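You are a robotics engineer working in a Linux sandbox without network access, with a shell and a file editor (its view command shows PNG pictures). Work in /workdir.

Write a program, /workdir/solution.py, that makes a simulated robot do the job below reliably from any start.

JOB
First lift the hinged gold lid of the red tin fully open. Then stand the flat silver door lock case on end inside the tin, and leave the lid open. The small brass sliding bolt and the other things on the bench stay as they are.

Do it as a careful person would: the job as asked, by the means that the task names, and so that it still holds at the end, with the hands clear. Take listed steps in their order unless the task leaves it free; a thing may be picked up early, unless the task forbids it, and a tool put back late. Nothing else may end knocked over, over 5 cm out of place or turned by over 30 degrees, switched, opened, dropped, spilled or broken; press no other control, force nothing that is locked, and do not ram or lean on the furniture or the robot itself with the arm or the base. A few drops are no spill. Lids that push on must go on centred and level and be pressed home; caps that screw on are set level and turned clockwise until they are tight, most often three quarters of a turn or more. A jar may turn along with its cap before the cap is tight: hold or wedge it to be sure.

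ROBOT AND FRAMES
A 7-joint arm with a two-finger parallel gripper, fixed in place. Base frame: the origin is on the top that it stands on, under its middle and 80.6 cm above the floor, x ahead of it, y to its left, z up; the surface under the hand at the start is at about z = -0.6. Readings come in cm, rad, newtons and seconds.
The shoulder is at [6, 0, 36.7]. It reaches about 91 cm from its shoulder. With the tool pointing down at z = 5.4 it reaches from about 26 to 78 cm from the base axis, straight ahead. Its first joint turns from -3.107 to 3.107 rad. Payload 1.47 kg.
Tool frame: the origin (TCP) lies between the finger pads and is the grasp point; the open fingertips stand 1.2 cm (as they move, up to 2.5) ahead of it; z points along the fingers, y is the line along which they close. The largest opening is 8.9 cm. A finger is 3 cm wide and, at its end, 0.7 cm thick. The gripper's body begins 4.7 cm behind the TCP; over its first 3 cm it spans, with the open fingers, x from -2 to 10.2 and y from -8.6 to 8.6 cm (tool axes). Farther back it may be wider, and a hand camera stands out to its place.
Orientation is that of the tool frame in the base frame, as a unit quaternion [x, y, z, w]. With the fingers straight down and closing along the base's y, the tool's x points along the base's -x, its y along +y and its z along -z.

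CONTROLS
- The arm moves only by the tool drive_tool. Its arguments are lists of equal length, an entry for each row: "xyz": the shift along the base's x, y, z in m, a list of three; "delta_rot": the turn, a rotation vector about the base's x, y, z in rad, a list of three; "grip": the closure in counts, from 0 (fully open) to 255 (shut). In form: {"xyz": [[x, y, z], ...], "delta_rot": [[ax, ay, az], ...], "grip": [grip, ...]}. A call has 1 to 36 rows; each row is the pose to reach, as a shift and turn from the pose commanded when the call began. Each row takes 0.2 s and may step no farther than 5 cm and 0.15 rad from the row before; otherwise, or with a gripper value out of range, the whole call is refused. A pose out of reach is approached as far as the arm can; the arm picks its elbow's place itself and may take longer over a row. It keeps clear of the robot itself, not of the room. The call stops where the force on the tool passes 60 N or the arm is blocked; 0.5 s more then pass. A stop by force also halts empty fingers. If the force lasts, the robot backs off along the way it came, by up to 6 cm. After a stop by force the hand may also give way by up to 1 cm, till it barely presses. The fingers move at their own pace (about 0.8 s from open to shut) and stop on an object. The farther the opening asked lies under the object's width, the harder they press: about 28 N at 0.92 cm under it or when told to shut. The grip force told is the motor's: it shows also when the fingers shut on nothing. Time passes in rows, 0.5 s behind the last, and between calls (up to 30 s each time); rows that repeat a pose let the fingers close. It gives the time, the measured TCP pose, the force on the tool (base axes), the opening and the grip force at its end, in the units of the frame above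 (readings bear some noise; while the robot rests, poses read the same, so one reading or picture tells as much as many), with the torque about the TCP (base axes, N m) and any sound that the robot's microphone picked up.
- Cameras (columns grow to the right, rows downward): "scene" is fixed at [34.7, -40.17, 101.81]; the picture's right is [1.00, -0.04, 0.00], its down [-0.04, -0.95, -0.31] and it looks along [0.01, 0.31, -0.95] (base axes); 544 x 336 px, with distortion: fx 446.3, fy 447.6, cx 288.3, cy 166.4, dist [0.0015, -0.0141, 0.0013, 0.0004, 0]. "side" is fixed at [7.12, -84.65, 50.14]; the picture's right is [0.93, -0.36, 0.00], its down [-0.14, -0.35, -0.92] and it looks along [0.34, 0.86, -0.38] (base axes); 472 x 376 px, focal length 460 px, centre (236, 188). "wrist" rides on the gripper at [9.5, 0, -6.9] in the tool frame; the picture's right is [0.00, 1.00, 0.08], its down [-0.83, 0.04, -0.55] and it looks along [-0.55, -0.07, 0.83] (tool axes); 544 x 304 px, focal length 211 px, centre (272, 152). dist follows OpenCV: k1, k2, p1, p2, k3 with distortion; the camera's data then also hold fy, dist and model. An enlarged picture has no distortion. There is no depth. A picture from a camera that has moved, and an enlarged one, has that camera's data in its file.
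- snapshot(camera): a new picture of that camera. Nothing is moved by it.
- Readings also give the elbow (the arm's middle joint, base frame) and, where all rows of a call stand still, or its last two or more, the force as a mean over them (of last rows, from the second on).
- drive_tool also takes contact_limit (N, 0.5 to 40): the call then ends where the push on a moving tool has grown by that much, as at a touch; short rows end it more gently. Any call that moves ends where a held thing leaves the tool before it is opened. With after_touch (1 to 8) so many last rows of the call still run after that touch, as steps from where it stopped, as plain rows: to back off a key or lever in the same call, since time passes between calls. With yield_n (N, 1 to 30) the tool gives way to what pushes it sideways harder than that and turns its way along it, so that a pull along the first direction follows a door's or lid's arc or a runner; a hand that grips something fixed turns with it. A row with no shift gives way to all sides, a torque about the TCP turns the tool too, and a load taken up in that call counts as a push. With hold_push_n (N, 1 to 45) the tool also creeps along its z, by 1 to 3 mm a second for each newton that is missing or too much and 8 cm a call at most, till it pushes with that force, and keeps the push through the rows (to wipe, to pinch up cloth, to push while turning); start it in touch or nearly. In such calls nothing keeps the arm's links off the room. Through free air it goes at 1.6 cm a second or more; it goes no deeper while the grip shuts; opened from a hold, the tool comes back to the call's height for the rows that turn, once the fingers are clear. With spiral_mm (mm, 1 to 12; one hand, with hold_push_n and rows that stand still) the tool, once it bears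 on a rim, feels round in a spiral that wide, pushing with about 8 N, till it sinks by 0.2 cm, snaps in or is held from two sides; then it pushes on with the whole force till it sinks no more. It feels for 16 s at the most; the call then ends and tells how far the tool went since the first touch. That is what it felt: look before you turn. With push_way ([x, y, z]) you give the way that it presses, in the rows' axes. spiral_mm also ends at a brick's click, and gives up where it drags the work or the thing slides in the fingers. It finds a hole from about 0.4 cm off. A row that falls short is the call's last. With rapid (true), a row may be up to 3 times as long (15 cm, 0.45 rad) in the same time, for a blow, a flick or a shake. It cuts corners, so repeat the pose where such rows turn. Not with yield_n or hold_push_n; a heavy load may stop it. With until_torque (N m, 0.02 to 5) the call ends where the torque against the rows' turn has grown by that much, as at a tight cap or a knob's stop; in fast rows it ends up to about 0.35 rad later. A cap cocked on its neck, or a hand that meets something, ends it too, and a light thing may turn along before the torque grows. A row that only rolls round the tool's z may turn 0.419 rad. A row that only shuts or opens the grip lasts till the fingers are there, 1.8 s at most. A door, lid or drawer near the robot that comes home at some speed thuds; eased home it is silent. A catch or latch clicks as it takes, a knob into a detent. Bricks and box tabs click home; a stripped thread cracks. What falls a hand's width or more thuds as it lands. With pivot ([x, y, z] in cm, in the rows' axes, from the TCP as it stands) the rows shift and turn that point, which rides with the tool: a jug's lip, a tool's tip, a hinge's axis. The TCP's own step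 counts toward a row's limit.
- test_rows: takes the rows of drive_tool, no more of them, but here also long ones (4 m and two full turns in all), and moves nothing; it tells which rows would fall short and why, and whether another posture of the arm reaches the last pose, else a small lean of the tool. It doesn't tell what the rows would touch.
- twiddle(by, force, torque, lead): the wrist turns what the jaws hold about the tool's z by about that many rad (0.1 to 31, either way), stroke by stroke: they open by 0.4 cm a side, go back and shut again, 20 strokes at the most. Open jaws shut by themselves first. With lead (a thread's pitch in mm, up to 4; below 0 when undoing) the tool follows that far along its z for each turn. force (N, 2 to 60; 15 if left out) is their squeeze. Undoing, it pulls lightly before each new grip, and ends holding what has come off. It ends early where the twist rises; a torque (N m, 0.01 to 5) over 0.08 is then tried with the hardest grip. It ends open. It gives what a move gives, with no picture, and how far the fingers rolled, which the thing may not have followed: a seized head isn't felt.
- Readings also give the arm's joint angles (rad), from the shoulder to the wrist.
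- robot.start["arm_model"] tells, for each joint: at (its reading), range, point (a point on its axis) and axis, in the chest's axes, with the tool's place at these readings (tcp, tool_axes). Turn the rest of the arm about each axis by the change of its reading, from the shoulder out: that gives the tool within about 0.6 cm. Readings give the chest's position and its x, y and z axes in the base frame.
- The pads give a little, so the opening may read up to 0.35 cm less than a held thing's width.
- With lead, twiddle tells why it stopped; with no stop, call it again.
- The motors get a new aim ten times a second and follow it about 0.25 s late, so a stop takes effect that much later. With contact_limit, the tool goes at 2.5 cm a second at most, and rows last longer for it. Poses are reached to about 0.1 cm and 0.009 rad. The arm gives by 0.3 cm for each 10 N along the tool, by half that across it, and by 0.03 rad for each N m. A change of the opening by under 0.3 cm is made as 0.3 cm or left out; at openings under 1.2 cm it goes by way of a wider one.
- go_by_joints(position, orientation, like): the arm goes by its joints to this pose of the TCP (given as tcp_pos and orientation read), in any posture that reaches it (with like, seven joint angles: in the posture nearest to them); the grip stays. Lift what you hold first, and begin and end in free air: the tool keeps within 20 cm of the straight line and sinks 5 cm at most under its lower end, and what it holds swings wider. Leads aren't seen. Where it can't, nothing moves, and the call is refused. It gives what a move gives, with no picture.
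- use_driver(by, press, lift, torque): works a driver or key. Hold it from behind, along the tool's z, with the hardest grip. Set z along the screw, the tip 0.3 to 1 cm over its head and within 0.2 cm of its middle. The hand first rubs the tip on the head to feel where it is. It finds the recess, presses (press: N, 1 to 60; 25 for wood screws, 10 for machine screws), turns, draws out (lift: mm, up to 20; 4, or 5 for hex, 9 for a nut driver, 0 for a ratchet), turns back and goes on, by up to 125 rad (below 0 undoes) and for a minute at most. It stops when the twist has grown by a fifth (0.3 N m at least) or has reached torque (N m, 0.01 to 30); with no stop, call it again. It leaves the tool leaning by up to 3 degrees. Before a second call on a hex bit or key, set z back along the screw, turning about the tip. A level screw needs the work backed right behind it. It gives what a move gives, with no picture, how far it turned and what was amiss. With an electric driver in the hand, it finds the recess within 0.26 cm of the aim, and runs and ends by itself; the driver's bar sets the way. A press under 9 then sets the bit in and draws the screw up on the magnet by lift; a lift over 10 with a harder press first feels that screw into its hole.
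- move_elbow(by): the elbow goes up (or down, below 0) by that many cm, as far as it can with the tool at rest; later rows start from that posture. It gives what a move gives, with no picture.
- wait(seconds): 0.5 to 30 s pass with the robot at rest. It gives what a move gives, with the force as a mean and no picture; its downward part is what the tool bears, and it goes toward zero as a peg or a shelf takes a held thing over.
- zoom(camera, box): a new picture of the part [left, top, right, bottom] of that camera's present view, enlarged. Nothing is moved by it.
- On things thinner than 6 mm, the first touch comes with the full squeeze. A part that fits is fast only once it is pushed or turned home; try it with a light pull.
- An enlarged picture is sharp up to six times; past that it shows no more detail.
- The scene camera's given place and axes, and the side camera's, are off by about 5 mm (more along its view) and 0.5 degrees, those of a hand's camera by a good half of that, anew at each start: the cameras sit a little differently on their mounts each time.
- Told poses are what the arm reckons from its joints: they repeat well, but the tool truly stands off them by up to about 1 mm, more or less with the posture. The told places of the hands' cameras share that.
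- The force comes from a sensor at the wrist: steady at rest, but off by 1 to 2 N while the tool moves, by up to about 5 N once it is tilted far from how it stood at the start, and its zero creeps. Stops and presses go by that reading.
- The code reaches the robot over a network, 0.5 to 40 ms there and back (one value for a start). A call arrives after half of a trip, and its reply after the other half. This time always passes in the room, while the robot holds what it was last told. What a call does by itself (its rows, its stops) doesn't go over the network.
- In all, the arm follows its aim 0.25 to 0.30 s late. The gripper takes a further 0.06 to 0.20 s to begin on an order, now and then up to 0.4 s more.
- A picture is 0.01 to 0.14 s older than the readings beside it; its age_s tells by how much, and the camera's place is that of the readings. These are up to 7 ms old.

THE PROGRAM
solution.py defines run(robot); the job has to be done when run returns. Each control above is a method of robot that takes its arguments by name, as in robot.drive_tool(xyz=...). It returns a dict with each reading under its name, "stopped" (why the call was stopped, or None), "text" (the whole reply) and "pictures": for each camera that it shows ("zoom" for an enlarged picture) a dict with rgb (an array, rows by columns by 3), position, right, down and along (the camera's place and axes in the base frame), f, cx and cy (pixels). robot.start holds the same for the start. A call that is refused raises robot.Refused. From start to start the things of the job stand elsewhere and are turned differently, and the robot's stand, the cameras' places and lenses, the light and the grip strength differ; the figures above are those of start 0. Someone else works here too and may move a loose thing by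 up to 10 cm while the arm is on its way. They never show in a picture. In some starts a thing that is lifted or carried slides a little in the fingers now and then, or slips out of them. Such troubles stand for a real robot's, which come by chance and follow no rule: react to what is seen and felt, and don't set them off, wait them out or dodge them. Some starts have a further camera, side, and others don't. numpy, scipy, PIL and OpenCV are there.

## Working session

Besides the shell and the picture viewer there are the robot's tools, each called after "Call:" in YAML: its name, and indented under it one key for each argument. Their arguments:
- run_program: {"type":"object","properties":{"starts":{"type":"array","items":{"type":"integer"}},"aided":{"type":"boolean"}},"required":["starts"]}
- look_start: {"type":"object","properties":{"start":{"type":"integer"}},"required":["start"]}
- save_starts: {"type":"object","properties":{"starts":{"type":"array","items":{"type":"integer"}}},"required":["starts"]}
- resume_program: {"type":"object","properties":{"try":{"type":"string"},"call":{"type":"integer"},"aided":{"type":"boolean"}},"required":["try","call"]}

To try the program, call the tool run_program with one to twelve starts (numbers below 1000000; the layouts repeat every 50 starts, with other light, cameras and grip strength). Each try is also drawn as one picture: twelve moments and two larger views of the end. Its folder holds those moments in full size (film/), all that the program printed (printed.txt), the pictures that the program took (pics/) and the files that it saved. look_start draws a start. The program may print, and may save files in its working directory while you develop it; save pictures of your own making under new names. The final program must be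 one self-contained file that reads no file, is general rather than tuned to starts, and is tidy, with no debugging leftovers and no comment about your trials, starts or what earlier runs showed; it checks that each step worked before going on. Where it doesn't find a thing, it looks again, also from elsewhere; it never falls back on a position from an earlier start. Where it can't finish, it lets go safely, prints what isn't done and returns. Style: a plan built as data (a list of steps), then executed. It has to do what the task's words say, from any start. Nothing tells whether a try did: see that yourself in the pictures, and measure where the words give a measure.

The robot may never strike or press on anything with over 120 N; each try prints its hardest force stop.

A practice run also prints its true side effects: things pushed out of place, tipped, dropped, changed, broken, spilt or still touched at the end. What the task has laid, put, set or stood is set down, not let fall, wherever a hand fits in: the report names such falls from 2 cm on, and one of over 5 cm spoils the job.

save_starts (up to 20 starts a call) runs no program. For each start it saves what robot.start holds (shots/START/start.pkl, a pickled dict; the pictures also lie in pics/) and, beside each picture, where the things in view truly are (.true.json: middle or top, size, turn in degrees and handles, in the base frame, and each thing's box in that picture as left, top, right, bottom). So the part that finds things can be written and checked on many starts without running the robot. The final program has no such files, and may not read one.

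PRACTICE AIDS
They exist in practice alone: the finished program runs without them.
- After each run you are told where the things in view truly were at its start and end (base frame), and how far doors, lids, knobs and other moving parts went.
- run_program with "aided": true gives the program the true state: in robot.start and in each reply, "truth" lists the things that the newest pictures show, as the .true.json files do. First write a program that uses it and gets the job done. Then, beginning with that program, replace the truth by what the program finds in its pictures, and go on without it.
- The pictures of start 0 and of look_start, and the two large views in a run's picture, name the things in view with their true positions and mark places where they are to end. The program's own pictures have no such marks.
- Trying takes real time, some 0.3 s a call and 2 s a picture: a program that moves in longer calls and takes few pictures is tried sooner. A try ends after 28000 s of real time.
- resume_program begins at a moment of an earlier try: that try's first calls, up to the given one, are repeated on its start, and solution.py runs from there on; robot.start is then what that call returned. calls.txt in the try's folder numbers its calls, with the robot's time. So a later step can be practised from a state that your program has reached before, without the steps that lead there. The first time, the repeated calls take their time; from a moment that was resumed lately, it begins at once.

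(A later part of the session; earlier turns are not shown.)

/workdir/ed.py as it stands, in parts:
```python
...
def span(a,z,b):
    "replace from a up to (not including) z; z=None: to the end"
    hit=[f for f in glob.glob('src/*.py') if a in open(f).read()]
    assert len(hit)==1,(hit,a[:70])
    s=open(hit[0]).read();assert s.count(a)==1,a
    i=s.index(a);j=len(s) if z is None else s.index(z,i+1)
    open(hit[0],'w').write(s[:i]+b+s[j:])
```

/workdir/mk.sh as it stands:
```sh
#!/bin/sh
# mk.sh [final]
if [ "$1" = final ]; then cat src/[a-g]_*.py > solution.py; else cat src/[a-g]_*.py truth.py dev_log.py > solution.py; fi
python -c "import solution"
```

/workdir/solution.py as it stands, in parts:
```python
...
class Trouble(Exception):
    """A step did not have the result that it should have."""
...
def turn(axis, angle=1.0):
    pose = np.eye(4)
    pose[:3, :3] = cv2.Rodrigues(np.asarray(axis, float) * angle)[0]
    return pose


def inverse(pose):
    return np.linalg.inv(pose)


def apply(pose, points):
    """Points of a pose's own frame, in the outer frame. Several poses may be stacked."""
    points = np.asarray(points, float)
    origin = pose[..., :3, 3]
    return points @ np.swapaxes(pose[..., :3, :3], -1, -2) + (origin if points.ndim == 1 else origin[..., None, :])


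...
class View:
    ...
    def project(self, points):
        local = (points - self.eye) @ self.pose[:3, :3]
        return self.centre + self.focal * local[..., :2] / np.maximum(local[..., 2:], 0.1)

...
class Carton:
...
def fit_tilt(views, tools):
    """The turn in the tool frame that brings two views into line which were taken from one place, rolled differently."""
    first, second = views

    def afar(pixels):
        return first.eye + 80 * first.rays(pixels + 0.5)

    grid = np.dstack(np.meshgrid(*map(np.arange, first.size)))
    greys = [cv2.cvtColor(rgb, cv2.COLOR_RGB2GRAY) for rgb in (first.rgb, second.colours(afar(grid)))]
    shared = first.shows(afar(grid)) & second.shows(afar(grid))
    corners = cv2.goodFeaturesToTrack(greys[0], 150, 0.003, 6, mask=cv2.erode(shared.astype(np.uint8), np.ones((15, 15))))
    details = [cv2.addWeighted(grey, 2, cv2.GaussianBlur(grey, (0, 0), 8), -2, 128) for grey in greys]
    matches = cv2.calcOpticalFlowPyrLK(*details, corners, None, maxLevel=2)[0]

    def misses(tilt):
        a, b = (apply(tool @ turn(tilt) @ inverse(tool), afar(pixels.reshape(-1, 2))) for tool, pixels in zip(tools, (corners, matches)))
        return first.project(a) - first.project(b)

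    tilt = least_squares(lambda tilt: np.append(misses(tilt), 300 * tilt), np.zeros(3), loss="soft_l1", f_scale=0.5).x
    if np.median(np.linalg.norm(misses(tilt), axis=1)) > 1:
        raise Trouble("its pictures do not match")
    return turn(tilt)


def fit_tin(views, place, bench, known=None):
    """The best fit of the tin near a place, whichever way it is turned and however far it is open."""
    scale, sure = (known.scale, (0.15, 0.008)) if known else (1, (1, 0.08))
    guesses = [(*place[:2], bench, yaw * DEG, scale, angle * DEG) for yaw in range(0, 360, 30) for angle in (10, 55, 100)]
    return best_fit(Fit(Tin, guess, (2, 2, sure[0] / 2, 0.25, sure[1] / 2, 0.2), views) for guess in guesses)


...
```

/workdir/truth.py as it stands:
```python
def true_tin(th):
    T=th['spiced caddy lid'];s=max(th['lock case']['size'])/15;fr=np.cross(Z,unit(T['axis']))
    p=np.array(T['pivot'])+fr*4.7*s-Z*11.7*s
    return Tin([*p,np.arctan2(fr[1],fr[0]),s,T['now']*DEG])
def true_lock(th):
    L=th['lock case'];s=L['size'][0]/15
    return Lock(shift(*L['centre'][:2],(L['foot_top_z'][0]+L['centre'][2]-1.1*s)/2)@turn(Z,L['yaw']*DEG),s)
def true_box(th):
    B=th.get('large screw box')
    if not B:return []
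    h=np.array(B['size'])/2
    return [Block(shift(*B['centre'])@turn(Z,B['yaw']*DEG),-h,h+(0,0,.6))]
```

```bash
cd /workdir && cat src/f_plans.py
```

```text
# ---------------------------------------------------------------- choosing grasps

CLUTTER = 5.0           # how high small things on the bench may reach
TALL = 16.0             # how high things may reach that were not looked at
OVERSWING = 3 * DEG     # the lid is swung this far past its stop
CANTS = np.array([2, 4.5, 7]) * DEG
PAD_HALF = 1.5
HOVER = 0.2             # how high over the bench the fingers shut
LOOSE, SNUG = 1.0, 0.5  # how much wider than the lock the jaws stand on their way, and just before they shut

# Each of these begins in a posture, from which the tool follows a path of poses.
Stroke = namedtuple("Stroke", "cost joints path width opening angle")
Pick = namedtuple("Pick", "cost joints path lift load")
Drag = namedtuple("Drag", "cost joints path")
Setting = namedtuple("Setting", "cost joints path short retreat")


def with_postures(arm, drafts, paths, blocks, balls):
    """Each draft with each posture from which the arm can follow its path clear of the blocks, the best first."""
    if not drafts:
        return []
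    paths = np.array(paths)
    index, joints = arm.chain.postures(paths[:, 0])
    if not len(index):
        return []
    postures, strain = arm.chain.follow(joints, paths[index])
    room = arm.room(postures, blocks, balls).min(1)
    costs = np.array([draft.cost for draft in drafts])[index] + strain[:, -1] + 0.7 * np.abs(joints[:, 2])
    costs += np.where(room > 0.4, 1.5 / np.maximum(room, 0.4), np.inf)
    order = np.argsort(costs + 0.2 * np.linalg.norm(joints - arm.joints, axis=1))
    return [drafts[index[best]]._replace(cost=costs[best], joints=joints[best]) for best in order if np.isfinite(costs[best])]


def pad_grip(facing, slant, point, gap):
    """The tool's pose with the pads' foremost corner at the point.

    The fingers point along the z of `facing`, turned by the slant about its y.
    Where an edge of the pads lies nearly square to that z, they slide along it, to cover the point well.
    """
    side, lean = (1 if slant >= 0 else -1), abs(slant)
    if lean < np.pi / 4:
        slide = -min(PAD_HALF, 0.12 / max(np.tan(lean), 1e-6))
    else:
        slide = min(1.2, 0.12 * abs(np.tan(lean)))
    return (shift(*point) @ facing @ shift(side * slide, 0, 0) @ turn(Y, slant)
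            @ shift(side * PAD_HALF, 0, -fingertip(gap)))


def lid_grips(tin):
    """Ways to hold the lid, in its own frame: (tool pose, width held, opening, cost)."""
    (_, _, under), (edge, side, top) = Tin.LID * tin.scale
    tab_low, tab_high = Tin.TAB * tin.scale
    tab_width, tab_thickness = (tab_high - tab_low)[1:]
    by_sides = turn(Y, -np.pi / 2)
    by_faces = by_sides @ turn(Z, np.pi / 2)
    grips = []
    for slant in np.arange(-90, 91, 15) * DEG:
        tab_root = (edge + 0.22 + 0.16 * abs(np.sin(slant)), 0, (tab_low[2] + tab_high[2]) / 2)
        corner_on = abs(np.sin(2 * slant))
        grips.append((pad_grip(by_sides, slant, tab_root, tab_width), tab_width, tab_width + 1.6, 1.0 + 0.5 * corner_on))
        grips.append((pad_grip(by_faces, slant, tab_root, tab_thickness), tab_thickness, 1.9, 0.5 + 0.5 * corner_on + slant ** 4))
    for slant in np.arange(-120, 121, 30) * DEG:
        spot = (edge - 1.6, -np.sign(slant) * (side - 1.6), (under + top) / 2)
        pose = shift(*spot) @ turn(Z, -slant) @ by_faces @ shift(0, 0, -fingertip(top - under))
        grips.append((pose, top - under, 2.0, 0.0))
    return [(pose @ turn(Z, flip), *rest) for pose, *rest in grips for flip in (0, np.pi)]


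def lid_strokes(arm, tin, others):
    """Strokes that swing the lid farther open, the best first. A path has two poses of approach, then the arc."""
    grips = lid_grips(tin)
    last = Tin.FULLY_OPEN + OVERSWING
    angles = np.linspace(tin.angle, last, max(int((last - tin.angle) / (6 * DEG)), 0) + 2)
    lid_poses = np.array([tin.lid_pose(angle) for angle in angles])
    back = shift(0, 0, -4)
    paths, tight = [], []
    for pose, width, opening, _ in grips:
        arc = lid_poses @ pose
        paths.append([shift(0, 0, 7) @ arc[0] @ back, arc[0] @ back, *arc])
        swept = np.concatenate([between(paths[-1][:3], 1, 1), arc])
        room = np.min([hand_clearance(swept, arm.balls(gap), [tin.body()]) for gap in (width, opening)], axis=0)
        tight.append(np.minimum.accumulate(room)[-len(arc):])
    paths, tight = np.array(paths), np.array(tight)
    usable = np.flatnonzero(tight[:, 1] > 0.05)
    index, joints = arm.chain.postures(paths[usable, 0])
    index = usable[index]
    if not len(index):
        return
    postures, strain = arm.chain.follow(joints, paths[index])
    balls = arm.balls(4.5)
    room = np.minimum(arm.room(postures, others + [level(tin.state[2] + CLUTTER)], balls),
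                      arm.room(postures, [tin.body()], balls[balls[:, 3] > 1]) + 1)
    room = np.minimum.accumulate(room, 1)
    cost = (strain + np.where(room > 1, 3 / np.maximum(room, 1), np.inf))[:, 2:]
    can_leave = arm.chain.solve((paths[index, 2:] @ back).reshape(-1, 4, 4), postures[:, 2:].reshape(-1, 7), 6)[1]
    cost[~can_leave.reshape(cost.shape) | (tight[index] < 0.05)] = np.inf
    cost += (np.array([grip[3] for grip in grips])[index] + 0.7 * np.abs(joints[:, 2]))[:, None]
    cost += np.where(angles < last, 3 + 2.5 * np.abs(last - 35 * DEG - angles), 0)
    cost[:, (angles < tin.angle + 20 * DEG) & (angles < last)] = np.inf
    for best in np.argsort(cost.min(1)):
        end = np.argmin(cost[best])
        if np.isinf(cost[best, end]):
            return
        path, (_, width, opening, _) = paths[index[best]], grips[index[best]]
        yield Stroke(cost[best, end], joints[best], path[:end + 3], width, opening, angles[end])


def dipping(dip, gap):
    """The tool's pose that points along x and downwards, with the pads' lowest corners at the origin."""
    return turn(Y, np.pi / 2 + dip) @ turn(Z, np.pi) @ shift(PAD_HALF, 0, -fingertip(gap))


def lock_grip(lock, end, dip):
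    """The tool's pose, in the frame of the lock's underside, that holds it across its width near one end.

    The fingers dip towards its middle. They sit so near the end that only their thin tips enter the tin.
    """
    corner = min(3.3 + 2.3 * np.sin(dip) - 0.8 * np.cos(dip), Lock.BODY[1, 0] * lock.scale - 0.4)
    return turn(Z, np.pi if end > 0 else 0) @ shift(-corner, 0, HOVER) @ dipping(dip, lock.width)


def best_rise(options, balls, tin, neighbours):
    """Of some (cost, pose), the one that can best be left upwards, straight or slanting: (cost, path)."""
    heights = np.array([0, 2, 4, 7, 10, 13])
    slants = [(0, 0, 0), *ring(0, 0, 0, 0.4, 6)[1:]]
    rises = np.array([[shift(*np.multiply(slant, max(height - 2, 0)) + height * Z) for height in heights] for slant in slants])
    paths = rises @ np.array([pose for _, pose in options])[:, None, None]
    costs = np.array([cost for cost, _ in options])[:, None] + np.linalg.norm(slants, axis=1)
    for blocks, wanted, least in ((tin.blocks(), 1.2, 0.2), (neighbours, 0.45, -0.3)):
        room = hand_clearance(paths, balls, blocks + STAND)
        costs += 4 * np.maximum(wanted + 0.08 * heights - room, 0).max(-1)
        costs[room.min(-1) < least] = np.inf
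    return costs.min(), paths.reshape(-1, len(heights), 4, 4)[np.argmin(costs)]


def lock_picks(arm, lock, tin, neighbours):
    """Ways to pick up the lying lock from which it can be stood in the tin, the best first.

    Where a neighbour leaves no room for the knuckles, the hand comes down leaning away from it,
    and then swings the lock's end aside on the bench while it straightens up.
    """
    opening, frame = lock.width + LOOSE, lock.underside()
    open_hand, shut_hand = (balls[balls[:, 3] > 0.45] for balls in (arm.balls(opening), arm.balls(lock.width + SNUG)))
    drafts = []
    for end, dip in product((-1, 1), np.array([45, 40, 50, 55, 60, 68]) * DEG):
        grip = lock_grip(lock, end, dip)
        if not len(arm.chain.postures([frame @ grip])[0]):
            continue
        spot = apply(grip, (-PAD_HALF, 0, fingertip(lock.width)))
        pivot, deeper = shift(-end * 2.8, 0, 0), shift(0, 0, fingertip(lock.width) - fingertip(opening))
        entries, seats = [], []
        for lean in np.arange(-14, 15, 2) * DEG:
            foot = shift(*spot) @ shift(0, np.sign(lean) * (opening / 2 + 0.5), 0)
            entries.append((8 * abs(lean), frame @ shift(0, -lean, 0) @ foot @ turn(X, -lean) @ inverse(foot) @ grip @ deeper))
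            seats.append((8 * abs(lean), frame @ pivot @ turn(Z, lean) @ inverse(pivot) @ grip))
        held = Lock(inverse(frame @ grip) @ lock.pose, lock.scale)
        corners = np.vstack([block.corners() for block in held.screens()])
        laden = np.vstack([shut_hand, np.insert(corners, 3, -0.8, axis=1)])
        (down_cost, down), (up_cost, up) = best_rise(entries, open_hand, tin, neighbours), best_rise(seats, laden, tin, neighbours)
        if np.isfinite(down_cost + up_cost) and (settings := lock_settings(arm, held, tin, neighbours)):
            drafts.append(Pick(2 * abs(dip - 45 * DEG) + down_cost + up_cost + settings[0].cost, None, down[::-1], up, held))
    blocks = [*neighbours, *tin.blocks(), level(tin.state[2] + CLUTTER)]
    return with_postures(arm, drafts, [[*draft.path, *draft.lift] for draft in drafts], blocks, open_hand[open_hand[:, 3] > 3.9])


def lock_drags(arm, spot, way, tin, neighbours):
    """Ways to press the shut fingers on a spot of the lock and draw it along, the best first."""
    balls, drafts = arm.balls(0), []
    moves = np.array([shift(*move) for move in (10 * Z, 5 * Z, Z, 0 * Z, way, way + 5 * Z, way + 10 * Z)])
    for heading, dip in product(np.arange(0, 360, 20) * DEG, np.array([40, 55, 70]) * DEG):
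        path = moves @ shift(*spot) @ turn(Z, heading) @ dipping(dip, 0)
        room = hand_clearance(path, balls, neighbours + tin.blocks()).min()
        if room > 0.3:
            drafts.append(Drag(3 / room, None, path))
    blocks = [*neighbours, *tin.blocks(), level(tin.state[2] + CLUTTER)]
    return with_postures(arm, drafts, [draft.path for draft in drafts], blocks, balls[balls[:, 3] > 3.9])


def held_end(held):
    """Which end of a lock, posed in the tool frame, is in the fingers."""
    return -np.sign(held.pose[:3, 3] @ held.pose[:3, 0])


def hanging_tool(held, cant):
    """The tool's pose that holds the lock on end over the origin, its top canted towards its faceplate's side, which is y."""
    hanging = turn(X, -cant) @ turn(Y, -held_end(held) * np.pi / 2)
    tool = hanging @ inverse(held.pose)
    pads = apply(tool, (PAD_HALF, 0, fingertip(held.width)))
    return shift(-apply(hanging, Z)[0], -pads[1], -apply(hanging, held.outline())[:, 2].min()) @ tool


def way_to_wall(locks, tin):
    """For poses of the lock in the tin's frame: the way from its back edge to the wall behind it, at the rim."""
    back = unit(-locks[:, :3, 1] * (1, 1, 0))
    edge = apply(locks, np.array([(0, Lock.BODY[0, 1], z) for z in Lock.BODY[:, 2]]) * tin.scale)
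    edge += locks[:, None, :3, 0] * (Tin.HEIGHT * tin.scale - edge[..., 2:]) / locks[:, None, 2:3, 0]
    heading = back[:, None, :2] + 1e-9
    distances = (np.sign(heading) * (Tin.HALF - Tin.WALL) * tin.scale - edge[..., :2]) / heading
    return back * distances.min((1, 2))[:, None]


def lock_settings(arm, held, tin, others):
    """Ways to stand the held lock in the tin, the best first.

    The lock stands on the tip of its faceplate and needs a wall behind its back. So it goes in canted, its foot
    near that wall, and on their retreat the opened fingers rise over the rim and ease it upright against the wall.
    Square to the walls, its latch keeps it from sliding far over.
    Where the fingers would jam in the tin's mouth, the path ends a little short of the floor.
    """
    nudges = np.array(list(product(np.linspace(-2, 2, 9), (-0.45, -0.3, -0.15, 0, 0.15), (0, 0.35, 0.7, 1.3))))
    floor = shift(0, 0, Tin.WALL * tin.scale)
    tools = np.concatenate([np.array([floor @ shift(*nudge) for nudge in nudges]) @ hanging_tool(held, cant) for cant in CANTS])
    cants, nudges = np.repeat(CANTS, len(nudges)), np.tile(nudges, (len(CANTS), 1))
    balls = np.vstack([arm.balls(held.width + SNUG), np.insert(apply(held.pose, held.outline()), 3, 0.4, axis=1)])
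    opened = arm.balls(held.width + 1.5)
    walls, lid = tin.walls(), tin.lid()
    rises = np.array([shift(0, 0, height) for height in (22.5 * tin.scale, 18 * tin.scale, 14 * tin.scale, 10, 7, 4, 2, 0)])
    drafts = []
    for side, skew in product(range(0, 360, 90), (0, -8, 8, -16, 16, -32, 32)):
        local = turn(Z, (side + skew) * DEG) @ tools
        ways = way_to_wall(local @ held.pose, tin)
        leans = np.linalg.norm(ways, axis=1) / (Tin.HEIGHT * tin.scale) - cants
        poses = tin.pose @ local
        room = np.minimum(hand_clearance(poses, balls, walls), hand_clearance(poses, balls, lid[:1]) - 0.2)
        cost = np.where(room > 0.1, 6 * np.maximum(0.5 - room, 0), np.inf) + np.abs(nudges) @ (0.3, 0, 5) + 8 * np.abs(leans)
        best = np.argmin(cost)
        if np.isinf(cost[best]) or hand_clearance(rises @ poses[best], balls, lid).min() < 0.3:
            continue
        lowest = (apply(local[best], opened[:, :3])[:, 2] - opened[:, 3])[opened[:, 3] < 0.45].min()
        rise, way = max(Tin.HEIGHT * tin.scale - lowest, 0), 1.15 * tin.pose[:3, :3] @ ways[best]
        retreats = np.array([[shift(0, 0, rise), *shift(*part * way + rise * Z) @ rises[:1:-1]] for part in (1, 0.7, 0.4, 0)]) @ poses[best]
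        shortened = np.argmax(np.append(hand_clearance(retreats[:-1], opened, lid).min(1) > 0.25, True))
        drafts.append(Setting(cost[best] + 0.7 * shortened + (skew / 13) ** 2, None, rises @ poses[best],
                              nudges[best, 2], retreats[shortened]))
    blocks = [*others, *tin.blocks(), level(tin.state[2] + CLUTTER - 1)]
    return with_postures(arm, drafts, [[*draft.path, *draft.retreat[:4]] for draft in drafts], blocks, balls[balls[:, 3] > 1])
```

```bash
cd /workdir && cat src/g_job.py
```

```text
# ---------------------------------------------------------------- looking

class Eyes:
    """Takes the pictures."""

    def __init__(self, arm):
        self.arm, self.robot = arm, arm.robot
        self.first = self.robot.start["pictures"]
        self.correction, self.is_checked = np.eye(4), False

    @staticmethod
    def view(picture, pose, screens=()):
        return View(picture["rgb"], pose, picture["f"], (picture["cx"], picture["cy"]), screens)

    def correct(self, motion):
        """The wrist camera truly sits where this motion in the tool frame takes it."""
        self.correction, self.arm.camera = motion @ self.correction, motion @ self.arm.camera

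    def correct_by_fingers(self):
        pictures = [self.robot.snapshot(camera="wrist")["pictures"]["wrist"]]
        if abs(self.robot.start["finger_gap"] - self.arm.gap) < 0.1:
            pictures.append(self.first["wrist"])
        fit = fit_fingers([self.view(picture, self.arm.camera) for picture in pictures], self.arm.gap)
        if fit.share() < 0.25:
            raise Trouble("the fingers do not show clearly")
        self.correct(shift(*-fit.state))

    def fixed(self):
        """Views of the fixed cameras, taken as enlargements because those have no distortion."""
        for name, first in self.first.items():
            if name != "wrist":
                picture = self.robot.zoom(camera=name, box=[0, 0, *first["rgb"].shape[1::-1]])["pictures"]["zoom"]
                yield self.view(picture, camera_pose(picture))

    def framing(self, points):
        """The box of the wrist picture that shows the points with a margin."""
        first = self.first["wrist"]
        local = apply(inverse(self.arm.pose @ self.arm.camera), points)
        pixels = (first["cx"], first["cy"]) + first["f"] * local[:, :2] / np.maximum(local[:, 2:], 1)
        whole = np.array(first["rgb"].shape[1::-1])
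        size = whole * np.clip(((np.ptp(pixels, axis=0) + 50) / whole).max(), 0.55, 1)
        corner = np.clip((pixels.min(0) + pixels.max(0) - size) / 2, 0, whole - size)
        return [int(round(value)) for value in (*corner, *corner + size)]

    def wrist(self, around=None, screens=(), load_hides=True):
        """A view of the wrist camera, enlarged around some points if they are given."""
        arm = self.arm
        arm.wait()
        if around is None:
            picture = self.robot.snapshot(camera="wrist")["pictures"]["wrist"]
        else:
            picture = self.robot.zoom(camera="wrist", box=self.framing(around))["pictures"]["zoom"]
        screens = [*screens, *Fingers(arm.pose, arm.gap).blocks()]
        if arm.load and load_hides:
            screens += Lock(arm.pose @ arm.load.pose, arm.load.scale).screens()
        return self.view(picture, arm.pose @ self.correction @ inverse(arm.pose) @ camera_pose(picture), screens)


# ---------------------------------------------------------------- the job

# Places on the bench to look at in a search: bearing from the shoulder in degrees, and distance.
LOOKOUTS = [(-30, 58), (15, 62), (-75, 52), (-30, 38), (-15, 78), (60, 55), (-55, 75), (-115, 50)]


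class Job:
    """What is known of the bench, and the actions of the plan."""

    def __init__(self, robot):
        self.arm = Arm(robot)
        self.eyes = Eyes(self.arm)
        self.bench = 0.0
        self.tin, self.tin_is_seen = None, False
        self.full_swings = 0
        self.lock, self.lock_is_seen = None, False
        self.first_place = None
        self.way_out = None
        self.neighbours = []
        self.pick = None
        self.setbacks = 0

    def obstacles(self, tin=None):
        tin = tin or self.tin
        if tin is None:
            return [level(self.bench + 2.2 * Tin.HEIGHT)]
        unseen = [level(self.bench + (CLUTTER if self.arm.load else TALL))] + ([] if self.tin_is_seen else [tin.sweep()])
        return tin.blocks() + self.neighbours + unseen

    def begin(self, options):
        """Travel to the start of the best option that the arm can follow. After setbacks others come first."""
        options = deque(islice(options, 12))
        options.rotate(-3 * max(self.setbacks - 1, 0))
        for option in options:
            if self.arm.travel(option.joints, self.obstacles()) and self.arm.can_glide(option.path):
                return option
        raise Trouble("the hand finds no clear way there")

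    def look_at(self, target, sights, tin=None):
        """Sights are (azimuth from the target's bearing, dip) in degrees, and distance."""
        bearing = self.arm.chain.bearing(target)
        sights = [(bearing + azimuth * DEG, dip * DEG, distance) for azimuth, dip, distance in sights]
        return self.arm.aim(target, sights, self.obstacles(tin))

    def go_to_lookout(self, bearing, distance, dips=(55, 70, 85), rolls=(-20, 20, 160, 180, 200)):
        target = self.arm.chain.points[0] * (1, 1, 0) + apply(turn(Z, bearing * DEG), distance * X)
        return self.arm.aim(target, [(bearing * DEG, dip * DEG, 56) for dip in dips], self.obstacles(), rolls)

    def far_views(self):
        """Views of the bench from one place after another."""
        for lookout in LOOKOUTS:
            if self.go_to_lookout(*lookout):
                yield self.eyes.wrist()
                yield from self.eyes.fixed()

    def calibrate(self):
        """Find the wrist camera's shift from its told place by the fingers, and its tilt by turning it upside down."""
        lookout, views, tools = LOOKOUTS[self.setbacks], [], []
        self.go_to_lookout(*lookout, [65])
        self.eyes.correct_by_fingers()
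        for rolls in ((140, 180, 220), (-20, 20)):
            if not self.go_to_lookout(*lookout, [65], rolls):
                raise Trouble("it cannot be turned round")
            views.append(self.eyes.wrist())
            tools.append(self.arm.pose)
        self.eyes.correct(fit_tilt(views, tools))
        self.eyes.is_checked = True

    # ---- the tin

    def tin_guesses(self):
        if self.tin:
            yield self.tin
        for view in self.far_views():
            yield from spot_tins(view, self.bench)[:1]

    def find_tin(self):
        for guess in self.tin_guesses():
            corners = np.vstack([block.corners() for block in guess.blocks()])
            middle, distance = (corners.min(0) + corners.max(0)) / 2, 21 + 0.75 * np.ptp(corners[:, 2])
            sides = [[(side * azimuth, dip, distance) for azimuth, dip in ((60, 45), (45, 45), (25, 45), (45, 65))] for side in (1, -1)]
            views = [self.eyes.wrist(corners, self.neighbours) for sights in sides if self.look_at(middle, sights, guess)]
            fit = fit_tin(views, guess.state, self.bench, self.tin) if len(views) >= (1 if self.tin else 2) else None
            if fit and fit.share() > 0.33:
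                self.tin, self.tin_is_seen, self.bench = fit.thing, True, fit.state[2]
                return
        raise Trouble("it is nowhere to be seen")

    def tin_is_in_place(self):
        fit = Fit(Tin, self.tin.state, (0.2, 0.2, 0.1, 0.01, 0.003, 0.015), [self.eyes.wrist()]).refine(5)
        return fit.share() > 0.25 and np.linalg.norm((fit.state - self.tin.state)[:3]) < 0.6

    def lid_is_open(self):
        """A lid that stops short time and again is at its stop. While the hand is not free, less will do for the while."""
        return self.tin is not None and self.tin.angle > Tin.FULLY_OPEN - (20 if self.arm.load else 1 + 1.5 * self.full_swings) * DEG

    def swing_lid(self):
        arm, tin = self.arm, self.tin
        self.put_back()
        arm.jaws(4.5)
        stroke = self.begin(lid_strokes(arm, tin, self.neighbours))
        near, grasp, *arc = stroke.path[1:]
        self.tin_is_seen = False
        arm.jaws(stroke.opening)
        try:
            for pose in (near, grasp):
                if arm.feel(pose, step=0.5) > 0.3 or not self.tin_is_in_place():
                    raise Trouble("the lid is not where it was")
            arm.jaws(0)
            if not max(stroke.width - 0.4, 0.15) < arm.gap < stroke.width + 0.5:
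                raise Trouble("the fingers missed the lid")
            stopped = arm.glide(arc, 1.5, 0.06)
            self.tin = Tin((*tin.state[:5], min(tin.angle + np.linalg.norm(difference(grasp, arm.pose)[1]), Tin.FULLY_OPEN)))
            if stopped:
                raise Trouble("the swing was stopped")
            self.full_swings += stroke.angle > Tin.FULLY_OPEN
            arm.glide([tin.lid_pose(min(stroke.angle, Tin.FULLY_OPEN)) @ inverse(tin.lid_pose(stroke.angle)) @ arc[-1]])
        finally:
            arm.jaws(stroke.opening)
            away = arm.pose @ shift(0, 0, -4)
            arm.glide([away, shift(0, 0, 6) @ away], 1.2)

    # ---- the lock on the bench

    def lock_guesses(self):
        if self.lock:
            yield np.append(self.lock.middle()[:2], self.bench)
        for view in self.far_views():
            yield from [fit.state[:3] for fit in spot_locks(view, self.bench)[:1] if fit.score() > 18]

    def lock_is_by_tin(self, distance):
        return self.lock is not None and np.linalg.norm(self.lock.middle()[:2] - self.tin.state[:2]) < distance

    def lock_stands_in_tin(self):
        return self.lock_is_seen and self.lock_is_by_tin(Tin.HALF) and abs(self.lock.pose[2, 0]) > np.cos(40 * DEG)

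    def find_lock(self):
        lock = (self.pick and self.lock_is_by_tin(12) and self.seek_lock_in_tin()) or self.seek_lock_on_bench()
        if lock is None:
            raise Trouble("it is nowhere to be seen")
        if self.lock is None:
            self.first_place = lock.near_end()
        self.lock, self.lock_is_seen = lock, True

    def seek_lock_in_tin(self):
        tin, views = self.tin, []
        mouth = apply(tin.pose, Tin.HEIGHT * tin.scale * Z)
        for side in (1, -1, 0.3):
            sights = [(tin.state[3] + np.pi + side * azimuth * DEG, dip * DEG, 26)
                      for azimuth, dip in ((35, 60), (70, 60), (50, 80), (100, 60), (130, 65), (160, 70))]
            if self.arm.aim(mouth, sights, self.obstacles()):
                views.append(self.eyes.wrist(ring(*mouth, 8, 8), tin.walls() + tin.lid()))
            if len(views) > 1:
                fit = fit_standing(views, tin, held_end(self.pick.load))
                if fit.share() > 0.33:
                    return fit.thing
        return None

    def seek_lock_on_bench(self):
        screens, bearing = self.tin.blocks(), self.arm.chain.bearing
        for guess in self.lock_guesses():
            if not self.look_at(guess, [(30, dip, 34) for dip in (80, 70, 60)] + [(0, 55, 42), (0, 80, 45)]):
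                continue
            views = [self.eyes.wrist(ring(*guess, 14, 8), screens)]
            fits = spot_locks(views[0], self.bench)
            if not fits or fits[0].share() < 0.25:
                continue
            place = fits[0].thing.middle()
            side = np.sign(wrap(bearing(place) - bearing(self.tin.state)))
            if self.look_at(place, [(side * azimuth, 50, 36) for azimuth in (10, 30, 50, -20)]):
                views.append(self.eyes.wrist(ring(*place, 16, 8), screens))
            flat = best_fit(Fit(fit.build, fit.state, (0.2, 0.2, 0.1, 0.02, 0.01), views) for fit in fits[:6])
            propped = fit_propped(views, Lock(flat.thing.pose, self.tin.scale))
            fit = propped if propped.score() > 1.15 * flat.score() else flat
            if fit.share() > 0.33:
                self.neighbours = find_carton(views, fit.thing, self.bench) or self.neighbours
                return fit.thing
        return None

    def lock_is_in_place(self):
        lock = self.lock
        build = partial(moved_lock, lock=lock, pivot=lock.pose)
        fit = Fit(build, np.zeros(6), (0.2, 0.2, 0.1, 0.003, 0.003, 0.015), [self.eyes.wrist()]).refine(5)
        return fit.share() > 0.3 and np.all(np.abs(fit.state[:3]) < np.add((0.5, 0.35, 0.7), 0.03 * self.setbacks))

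    def make_room(self):
        """Draw the lock a little over the bench: back to its first place if it was moved, else away from what hinders."""
        arm, spot = self.arm, self.lock.near_end()
        back = (self.first_place - spot) * (1, 1, 0)
        distance = np.linalg.norm(back)
        way = back * min(1, 4 / distance) if 1.5 < distance < 12 else 1.3 * unit(self.way_out * (1, 1, 0))
        self.way_out = None
        arm.jaws(0)
        _, _, near, _, _, *away = self.begin(lock_drags(arm, spot, way, self.tin, self.neighbours)).path
        self.lock_is_seen = False
        if arm.feel(near, 0.5) < 0.3 and self.lock_is_in_place():
            arm.feel(shift(0, 0, -1.5) @ near, 0.15)
            pressed = shift(0, 0, -0.3) @ arm.pose
            arm.glide([pressed, shift(*way) @ pressed], 0.25)
        arm.glide([shift(0, 0, 2) @ arm.pose, *away], 1)

    def pick_lock(self):
        arm, lock = self.arm, self.lock
        picks = lock_picks(arm, lock, self.tin, self.neighbours)
        if not picks:
            ways = np.array(ring(0, 0, 0, 1, 12))
            spots = lock.near_end() + ways
            room = np.minimum(clearance(spots[:, None], 0, self.neighbours + self.tin.blocks()), 10)
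            self.way_out = ways[np.argmax(room - 0.5 * np.linalg.norm(spots, axis=1))]
            raise Trouble("there is no room for the hand")
        arm.jaws(lock.width + LOOSE)
        self.pick = pick = self.begin(picks)
        self.lock_is_seen = False
        try:
            self.come_down(pick)
        except Trouble:
            arm.glide([pose for pose in pick.path[::-1] if pose[2, 3] > arm.pose[2, 3]] or pick.path[:1], 1.2)
            raise
        arm.load = pick.load
        arm.glide(pick.lift[1:], 0.8)
        self.see_load()
        self.let_swing()

    def let_swing(self):
        """A lock that hangs in line with the fingers may ask too much reach. It swings on if the hand is tilted."""
        arm = self.arm
        while arm.pose[2, 2] < -0.4 and not lock_settings(arm, arm.load, self.tin, self.neighbours):
            tilted = shift(0, 0, 4) @ arm.pose @ turn(Y, 20 * DEG)
            if hand_clearance(tilted, arm.balls(), self.tin.blocks()) < 1 or arm.glide([tilted], swing=0.04):
                break
            self.see_load()

    def come_down(self, pick):
        """Go down a pick's path till the fingers touch the bench, make sure that the lock is there, and grip it."""
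        arm, lock = self.arm, self.lock
        entry, seat = pick.path[-1], pick.lift[0]
        bench = shift(0, 0, -HOVER - 0.6) @ entry
        for goal, step, allowed in ((pick.path[-3], 0.5, 0.3), (pick.path[-2], 0.3, 0.3), (bench, 0.15, 1.0)):
            blocked = arm.feel(goal, step) > allowed
            if not self.lock_is_in_place():
                raise Trouble("the lock case is not where it was")
            if blocked:
                along = lock.pose[:3, 0]
                self.way_out = np.cross(along, Z) * (arm.probe() @ along)
                raise Trouble("the hand came down on something")
        correction = shift(0, 0, arm.pose[2, 3] + HOVER - entry[2, 3])
        arm.glide([correction @ entry])
        if np.linalg.norm(difference(entry, seat)[1]) > DEG:
            arm.jaws(lock.width + SNUG)
            arm.feel(correction @ seat, limit=8)
        arm.jaws(0)
        if abs(arm.gap - lock.width) > 0.5:
            arm.jaws(lock.width + LOOSE)
            raise Trouble("the fingers missed the lock case")

    # ---- the lock in the hand

    def see_load(self):
        """Measure how the lock sits in the fingers. Tells by how much it has slipped since the last time."""
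        arm = self.arm
        fit = fit_held(self.eyes.wrist(load_hides=False), arm.pose, self.pick.load)
        if self.load_is_lost() or fit.share() < 0.3:
            raise Trouble("the lock case does not sit in the fingers as it should")
        before, arm.load = arm.load, Lock(inverse(arm.pose) @ fit.thing.pose, arm.load.scale)
        return np.linalg.norm(apply(arm.load.pose - before.pose, before.outline()), axis=1).max()

    def load_is_lost(self):
        return self.arm.load is not None and self.arm.gap < self.arm.load.width - 1

    def carry_lock(self):
        """Bring the lock over the tin, anew if it has slipped on the way. Gives the way to go on."""
        for _ in range(5):
            setting = self.begin(lock_settings(self.arm, self.arm.load, self.tin, self.neighbours))
            if self.see_load() < 0.5:
                return setting
        raise Trouble("the lock case keeps slipping")

    def stand_lock(self):
        arm = self.arm
        if self.setbacks % 4 == 3:
            self.put_back()
            raise Trouble("the lock case needs a new grip")
        setting = self.carry_lock()
        top, above, seat = setting.path[[0, 2, -1]]
        self.tin_is_seen = False
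        try:
            if arm.feel(above, 0.5, limit=3) > 0.3 or not (self.setbacks or self.tin_is_in_place()):
                raise Trouble("the tin is not where it was")
            if arm.feel(shift(0, 0, 1) @ seat, limit=3) > 0.3 + self.setbacks / 2 or not self.tin_is_in_place():
                raise Trouble("the lock case did not go into the tin")
            arm.feel(shift(0, 0, 0 if setting.short else -0.6) @ seat, 0.08, limit=3)
            if self.load_is_lost():
                raise Trouble("the lock case slipped out")
        except Trouble:
            arm.glide([top], 0.8)
            raise
        self.let_go()
        over_rim, eased, *away = shift(0, 0, arm.pose[2, 3] - seat[2, 3]) @ setting.retreat
        arm.glide([over_rim], 0.3)
        arm.asked_gap += 1
        arm.glide([eased], 0.15)
        arm.glide(away, 1)

    def let_go(self):
        arm = self.arm
        arm.jaws(arm.gap + SNUG)
        self.lock, arm.load = Lock(arm.pose @ arm.load.pose, arm.load.scale), None

    def put_back(self):
        """Lay a held lock down where it was picked up. If it hangs down and touches early, lay it over about its foot."""
        arm, pick = self.arm, self.pick
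        if arm.load is None:
            return
        seat, length = pick.lift[0], 11.5 * arm.load.scale
        if not arm.travel(arm.chain.solve(pick.lift[-1:], pick.joints[None], 10)[0][0], self.obstacles()):
            raise Trouble("there is no way to put the lock case back")
        for pose in pick.lift[-2::-1]:
            if arm.feel(pose) > 0.3:
                break
        height = arm.pose[2, 3] - seat[2, 3]
        if height > 1.5:
            ahead, droops = unit(seat[:3, 2] * (1, 1, 0)), np.linspace(np.arcsin(min(height / length, 1)), 0, 6)
            arc = [shift(*length * ((1 - np.cos(droop)) * ahead + np.sin(droop) * Z)) @ seat for droop in droops]
            arm.glide(shift(0, 0, 2) @ [arm.pose, arc[0]], 0.5, contact_limit=10)
            arm.glide(arc, 0.4, contact_limit=25)
        self.let_go()
        arm.glide(shift(*difference(seat, arm.pose)[0]) @ pick.lift, 0.5, contact_limit=10)

    def take_stock(self):
        """After a setback: is the lock still in the hand?"""
        self.arm.wait()
        if self.load_is_lost():
            self.lock = Lock(shift(*self.arm.pose[:2, 3], self.bench), self.lock.scale)
            self.arm.load, self.tin_is_seen = None, False


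# ---------------------------------------------------------------- the plan

# A step is given up after so many tries, or so many setbacks.
Step = namedtuple("Step", "name act is_done tries setbacks")

PLAN = [
    Step("check the wrist camera", Job.calibrate, lambda job: job.eyes.is_checked, 4, 4),
    Step("find the red tin", Job.find_tin, lambda job: job.tin_is_seen, 24, 3),
    Step("find the lock case", Job.find_lock, lambda job: job.lock_is_seen or job.arm.load, 24, 3),
    Step("open the lid fully", Job.swing_lid, Job.lid_is_open, 12, 8),
    Step("make room beside the lock case", Job.make_room, lambda job: job.way_out is None, 8, 8),
    Step("pick up the lock case", Job.pick_lock, lambda job: job.arm.load or job.lock_stands_in_tin(), 14, 12),
    Step("stand the lock case in the tin", Job.stand_lock, Job.lock_stands_in_tin, 10, 8),
]


def run(robot):
    """Always works at the first step whose result does not hold, so what comes undone is done again."""
    job = Job(robot)
    tries, setbacks = Counter(), Counter()
    while step := next((step for step in PLAN if not step.is_done(job)), None):
        if tries[step] == step.tries or setbacks[step] == step.setbacks:
            with suppress(Trouble, robot.Refused):
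                job.put_back()
            print("Not done:", "; ".join(left.name for left in PLAN[PLAN.index(step):] if not left.is_done(job)))
            return
        tries[step] += 1
        job.setbacks = setbacks[step]
        try:
            step.act(job)
        except (Trouble, robot.Refused) as trouble:
            print(f"Could not {step.name}: {trouble}")
            setbacks[step] += 1
            job.take_stock()
    print("Done: the lid is open and the lock case stands in the tin.")
```

```bash
cd /workdir && cat ed.py res.py brief.sh dev_log.py t9.py; ls runs | tail -20; nproc
```

```text
import glob
def rep(a,b,n=1):
    hit=[f for f in glob.glob('src/*.py') if a in open(f).read()]
    assert len(hit)==1,(hit,a[:70])
    s=open(hit[0]).read();assert s.count(a)==n,(s.count(a),a[:70])
    open(hit[0],'w').write(s.replace(a,b))
def span(a,z,b):
    "replace from a up to (not including) z; z=None: to the end"
    hit=[f for f in glob.glob('src/*.py') if a in open(f).read()]
    assert len(hit)==1,(hit,a[:70])
    s=open(hit[0]).read();assert s.count(a)==1,a
    i=s.index(a);j=len(s) if z is None else s.index(z,i+1)
    open(hit[0],'w').write(s[:i]+b+s[j:])
exec(open('data.py').read())
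import re
for d in sorted(glob.glob(f'runs/{sys.argv[1]}_*'),key=lambda d:int(d.split('start')[1])):
    T=open(d+'/dev.txt').read().split('\n');L=[x for x in T if ' Lock ' in x][-1]
    st=np.array(re.search(r'/\d+ \[(.*?)\]',L).group(1).split(),float)
    sh=lambda k:[float(x.split()[2].split('/')[0]) for x in T if f' {k} ' in x]
    print(d[5:],'lean %.0f'%(np.hypot(*st[3:5])/DEG) if len(st)==6 else '--',' '.join(x.split()[0][0]+x.split()[0].split('_')[-1][0] for x in T if re.match(r'[a-z_]+ #',x)),'| min share tin %.2f lock %.2f'%(min(sh('Tin')),min(sh('Lock'))),'carton',sh('Carton'),'short',[x.split()[2] for x in T if ' short ' in x and x.startswith('  c')][-1:],'ref',sum('refused' in x for x in T),T[-2].split()[-1])
#!/bin/sh
# brief.sh RUN : dev log from the first pick on, shortened
sed -n '/^pick_lock/,$p' runs/$1/dev.txt | grep -v Carton | sed -e 's/ s-\?0\.[0-9]*$//' -e 's/  */ /g' -e 's/\[ /[/g' -e 's/drive_tool in //' -e 's/\(Tin [0-9.\/]*\) .*/\1/' | tr '\n' ';' | sed 's/;\([a-z>]\)/\n\1/g' | cut -c1-${2:-900}; echo

# ===== development wrapper: logs pictures, fits and (if aided) the truth; the job itself uses none of it
import pickle,traceback,sys,time
np.set_printoptions(precision=2,suppress=True,linewidth=200)
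_run=run
def run(robot):
    log=[];th={};out=[];J=[];tag=['start'];T0=time.time();last={}
    def P(*a):out.append(' '.join(str(x) for x in a))
    def note(r,name):
        for t in r.get('truth') or []:th[t['name']]=t
        A=J[0].arm if J else Arm(robot)
        f=sys._getframe();names=[]
        while f:names.append(f.f_code.co_name);f=f.f_back
        tg=next((n for n in names if hasattr(Job,n) and n!='__init__'),'start')
        for k,p in r['pictures'].items():log.append(dict(tag=tg,step=tag[0],cam=k,src=name,pic=p,tool=A.pose.copy(),gap=A.gap,truth=r.get('truth') or [],th=dict(th),load=A.load and (A.load.pose,A.load.scale),joints=A.joints.copy(),offset=J[0].eyes.correction if J else None,tin=J[0].tin.state if J and J[0].tin else None,lock=(J[0].lock.pose,J[0].lock.scale) if J and J[0].lock else None,nb=[(b.pose,b.half) for b in J[0].neighbours] if J else [],n=R.n if J else 0))
    class R:
        start=robot.start;Refused=robot.Refused;n=0
        def __getattr__(s,name):
            def call(**k):
                R.n+=1
                try:r=getattr(robot,name)(**k)
                except robot.Refused as e:P('  refused',name,str(e)[:40],J[0].arm.joints,np.array(k.get('like',0)));raise
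                if name=='test_rows' and 'row' in str(r.get('would fall short')):P('  short',str(r.get('would fall short'))[:150])
                if r.get('stopped'):P('  stop#%d'%R.n,name,r['stopped'].replace('the force on the tool changed by as much as was asked','TOUCH'+' '*70)[8:90].strip(),r['tcp_pos'],r['contact_force'],r['ft_torque'])
                if r.get('sound'):P('  sound',r['sound'])
                if name in('zoom','snapshot'):note(r,k['camera'])
                return r
            return call
    def wrap_(cls,name,after):
        f=getattr(cls,name) if cls else globals()[name]
        def g(*a,**k):
            r=f(*a,**k)
            try:after(r,*a)
            except Exception as e:P('  (%s)'%name,repr(e))
            return r
        setattr(cls,name,g) if cls else globals().__setitem__(name,g)
    def share(r,f):
        t=f.thing;o=''
        if sys._getframe(2).f_code.co_name=='<lambda>':return
        if isinstance(t,Tin) and 'spiced caddy lid' in th and 'lock case' in th:d=t.state-true_tin(th).state;d[3]=wrap(d[3]);o='err %s'%(d*[1,1,1,57,10,57])
        if isinstance(t,Lock) and 'lock case' in th:o='err %s s%.3f'%(apply(t.pose,(0,0,1.1*t.scale))-th['lock case']['centre'],t.scale-max(th['lock case']['size'])/15)
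        P('  [%d]'%(len(log)-1),type(t).__name__,'%.2f/%.0f'%(r,sum(v.agreement(t)[1] for v in f.views)),f.state,o)
    wrap_(Job,'__init__',lambda r,j,*a:J.append(j));wrap_(Fit,'share',share)
    def begun(o,j,*a):
        if isinstance(o,Pick):
            g=inverse(j.lock.underside())@o.path[-1];u=inverse(j.lock.underside())@o.lift[0]
            P(f"  end {np.sign(g[0,3]):.0f} dip {np.arcsin(abs(u[2,2]))/DEG:.0f} lean {np.arcsin(g[2,1])/DEG:.0f} swing {np.arcsin(u[0,1])/DEG:.0f} c{o.cost:.1f}")
        elif isinstance(o,Stroke):P('  width %.1f to %.0f c%.1f'%(o.width,o.angle/DEG,o.cost),(inverse(j.tin.lid_pose(j.tin.angle))@o.path[2])[:3,2])
        elif isinstance(o,Drag):P('  drag c%.1f'%o.cost,o.path[0][:3,2],(o.path[4]-o.path[3])[:3,3])
        else:P('  c%.1f short %.1f'%(o.cost,o.short),(inverse(j.tin.pose)@o.path[-1])[:3,2])
    wrap_(Job,'begin',begun);wrap_(None,'fit_tilt',lambda r,*a:P('  tilt',difference(np.eye(4),r)[1]@J[0].arm.camera[:3,:3]/DEG));wrap_(Arm,'probe',lambda r,a:P('  probe',r,a.force));wrap_(Arm,'jaws',lambda r,a,g:g==0 and P('  gap',a.gap));wrap_(Arm,'feel',lambda r,a,*x:r>.2 and P('  left %.2f'%r,a.force))
    def stepper(s):
        def act(j):tag[0]=s.act.__name__;P(tag[0],'#%d'%R.n,'%.0fs'%(time.time()-T0));s.act(j)
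        return s._replace(act=act)
    PLAN[:]=[stepper(s) for s in PLAN]
    import builtins
    globals()['print']=lambda *a:(P('>>',*a),builtins.print(*a))
    note(robot.start,'start')
    try:_run(R())
    except Exception:P(traceback.format_exc());builtins.print('CRASH',traceback.format_exc()[-300:])
    finally:
        P('end #%d %.0fs'%(R.n,time.time()-T0));open('dev.txt','w').write('\n'.join(out)+'\n');pickle.dump((log,th),open('log.pkl','wb'))
from data import *
from scipy.optimize import minimize
for name in sys.argv[1:]:
    L=log(name)
    E=[e for e in L if e['tag'] in('find_tin','seek_lock_on_bench') and e['src']=='wrist'][:8]
    V=[eview(e) for e in E];P0=[v.pose.copy() for v in V];F=[v.focal for v in V]
    T=[true_tin(e['th']) if e['tag']=='find_tin' else true_lock(e['th']) for e in E]
    def f(p):
        s=0
        for v,P,f0,t in zip(V,P0,F,T):
            v.pose=P@shift(0,3,13)@turn(p[:3]*DEG)@shift(0,-3,-13+13*-p[3]/100);v.eye=v.pose[:3,3];v.focal=f0*(1+p[3]/100)
            M=Marks(v,t);s+=M.match(M.pixels,1.5)@M.weights/M.weights.sum()
        return -s/len(V)
    r=minimize(f,np.zeros(4),method='Nelder-Mead',options=dict(initial_simplex=np.vstack([np.zeros(4),.4*np.eye(4)]),xatol=.02,fatol=1e-4))
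    print(name,E[0]['offset'],r.x,'%.3f %.3f'%(-f(np.zeros(4)),-r.fun))
014_start8
015_start0
015_start13
016_start14
016_start15
016_start16
016_start17
016_start18
016_start19
017_start19
018_start14
018_start15
018_start19
018_start20
018_start21
018_start3
019_start15
019_start2
019_start5
019_start6
2
```

```bash
cd /workdir && cat > e40.py <<'EOF'
from ed import *
span('''    details = [cv2.addWeighted(grey''','''def fit_tin(''','''    if corners is None:
        raise Trouble("its pictures show nothing to go by")
    details = [cv2.addWeighted(grey, 2, cv2.GaussianBlur(grey, (0, 0), 8), -2, 128) for grey in greys]
    matches = cv2.calcOpticalFlowPyrLK(*details, corners, None, maxLevel=2)[0]
    across = (inverse(tools[0]) @ first.pose)[:3, :2]

    def misses(tilt):
        a, b = (apply(tool @ turn(across @ tilt) @ inverse(tool), afar(pixels.reshape(-1, 2)))
                for tool, pixels in zip(tools, (corners, matches)))
        return first.project(a) - first.project(b)

    tilt = least_squares(lambda tilt: misses(tilt).ravel(), np.zeros(2), loss="soft_l1", f_scale=0.5).x
    if np.median(np.linalg.norm(misses(tilt), axis=1)) > 1:
        raise Trouble("its pictures do not match")
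    return turn(across @ tilt)


''')
EOF
python e40.py && ./mk.sh && tail -3 solution.py
```

```text
    except Exception:P(traceback.format_exc());builtins.print('CRASH',traceback.format_exc()[-300:])
    finally:
        P('end #%d %.0fs'%(R.n,time.time()-T0));open('dev.txt','w').write('\n'.join(out)+'\n');pickle.dump((log,th),open('log.pkl','wb'))
```

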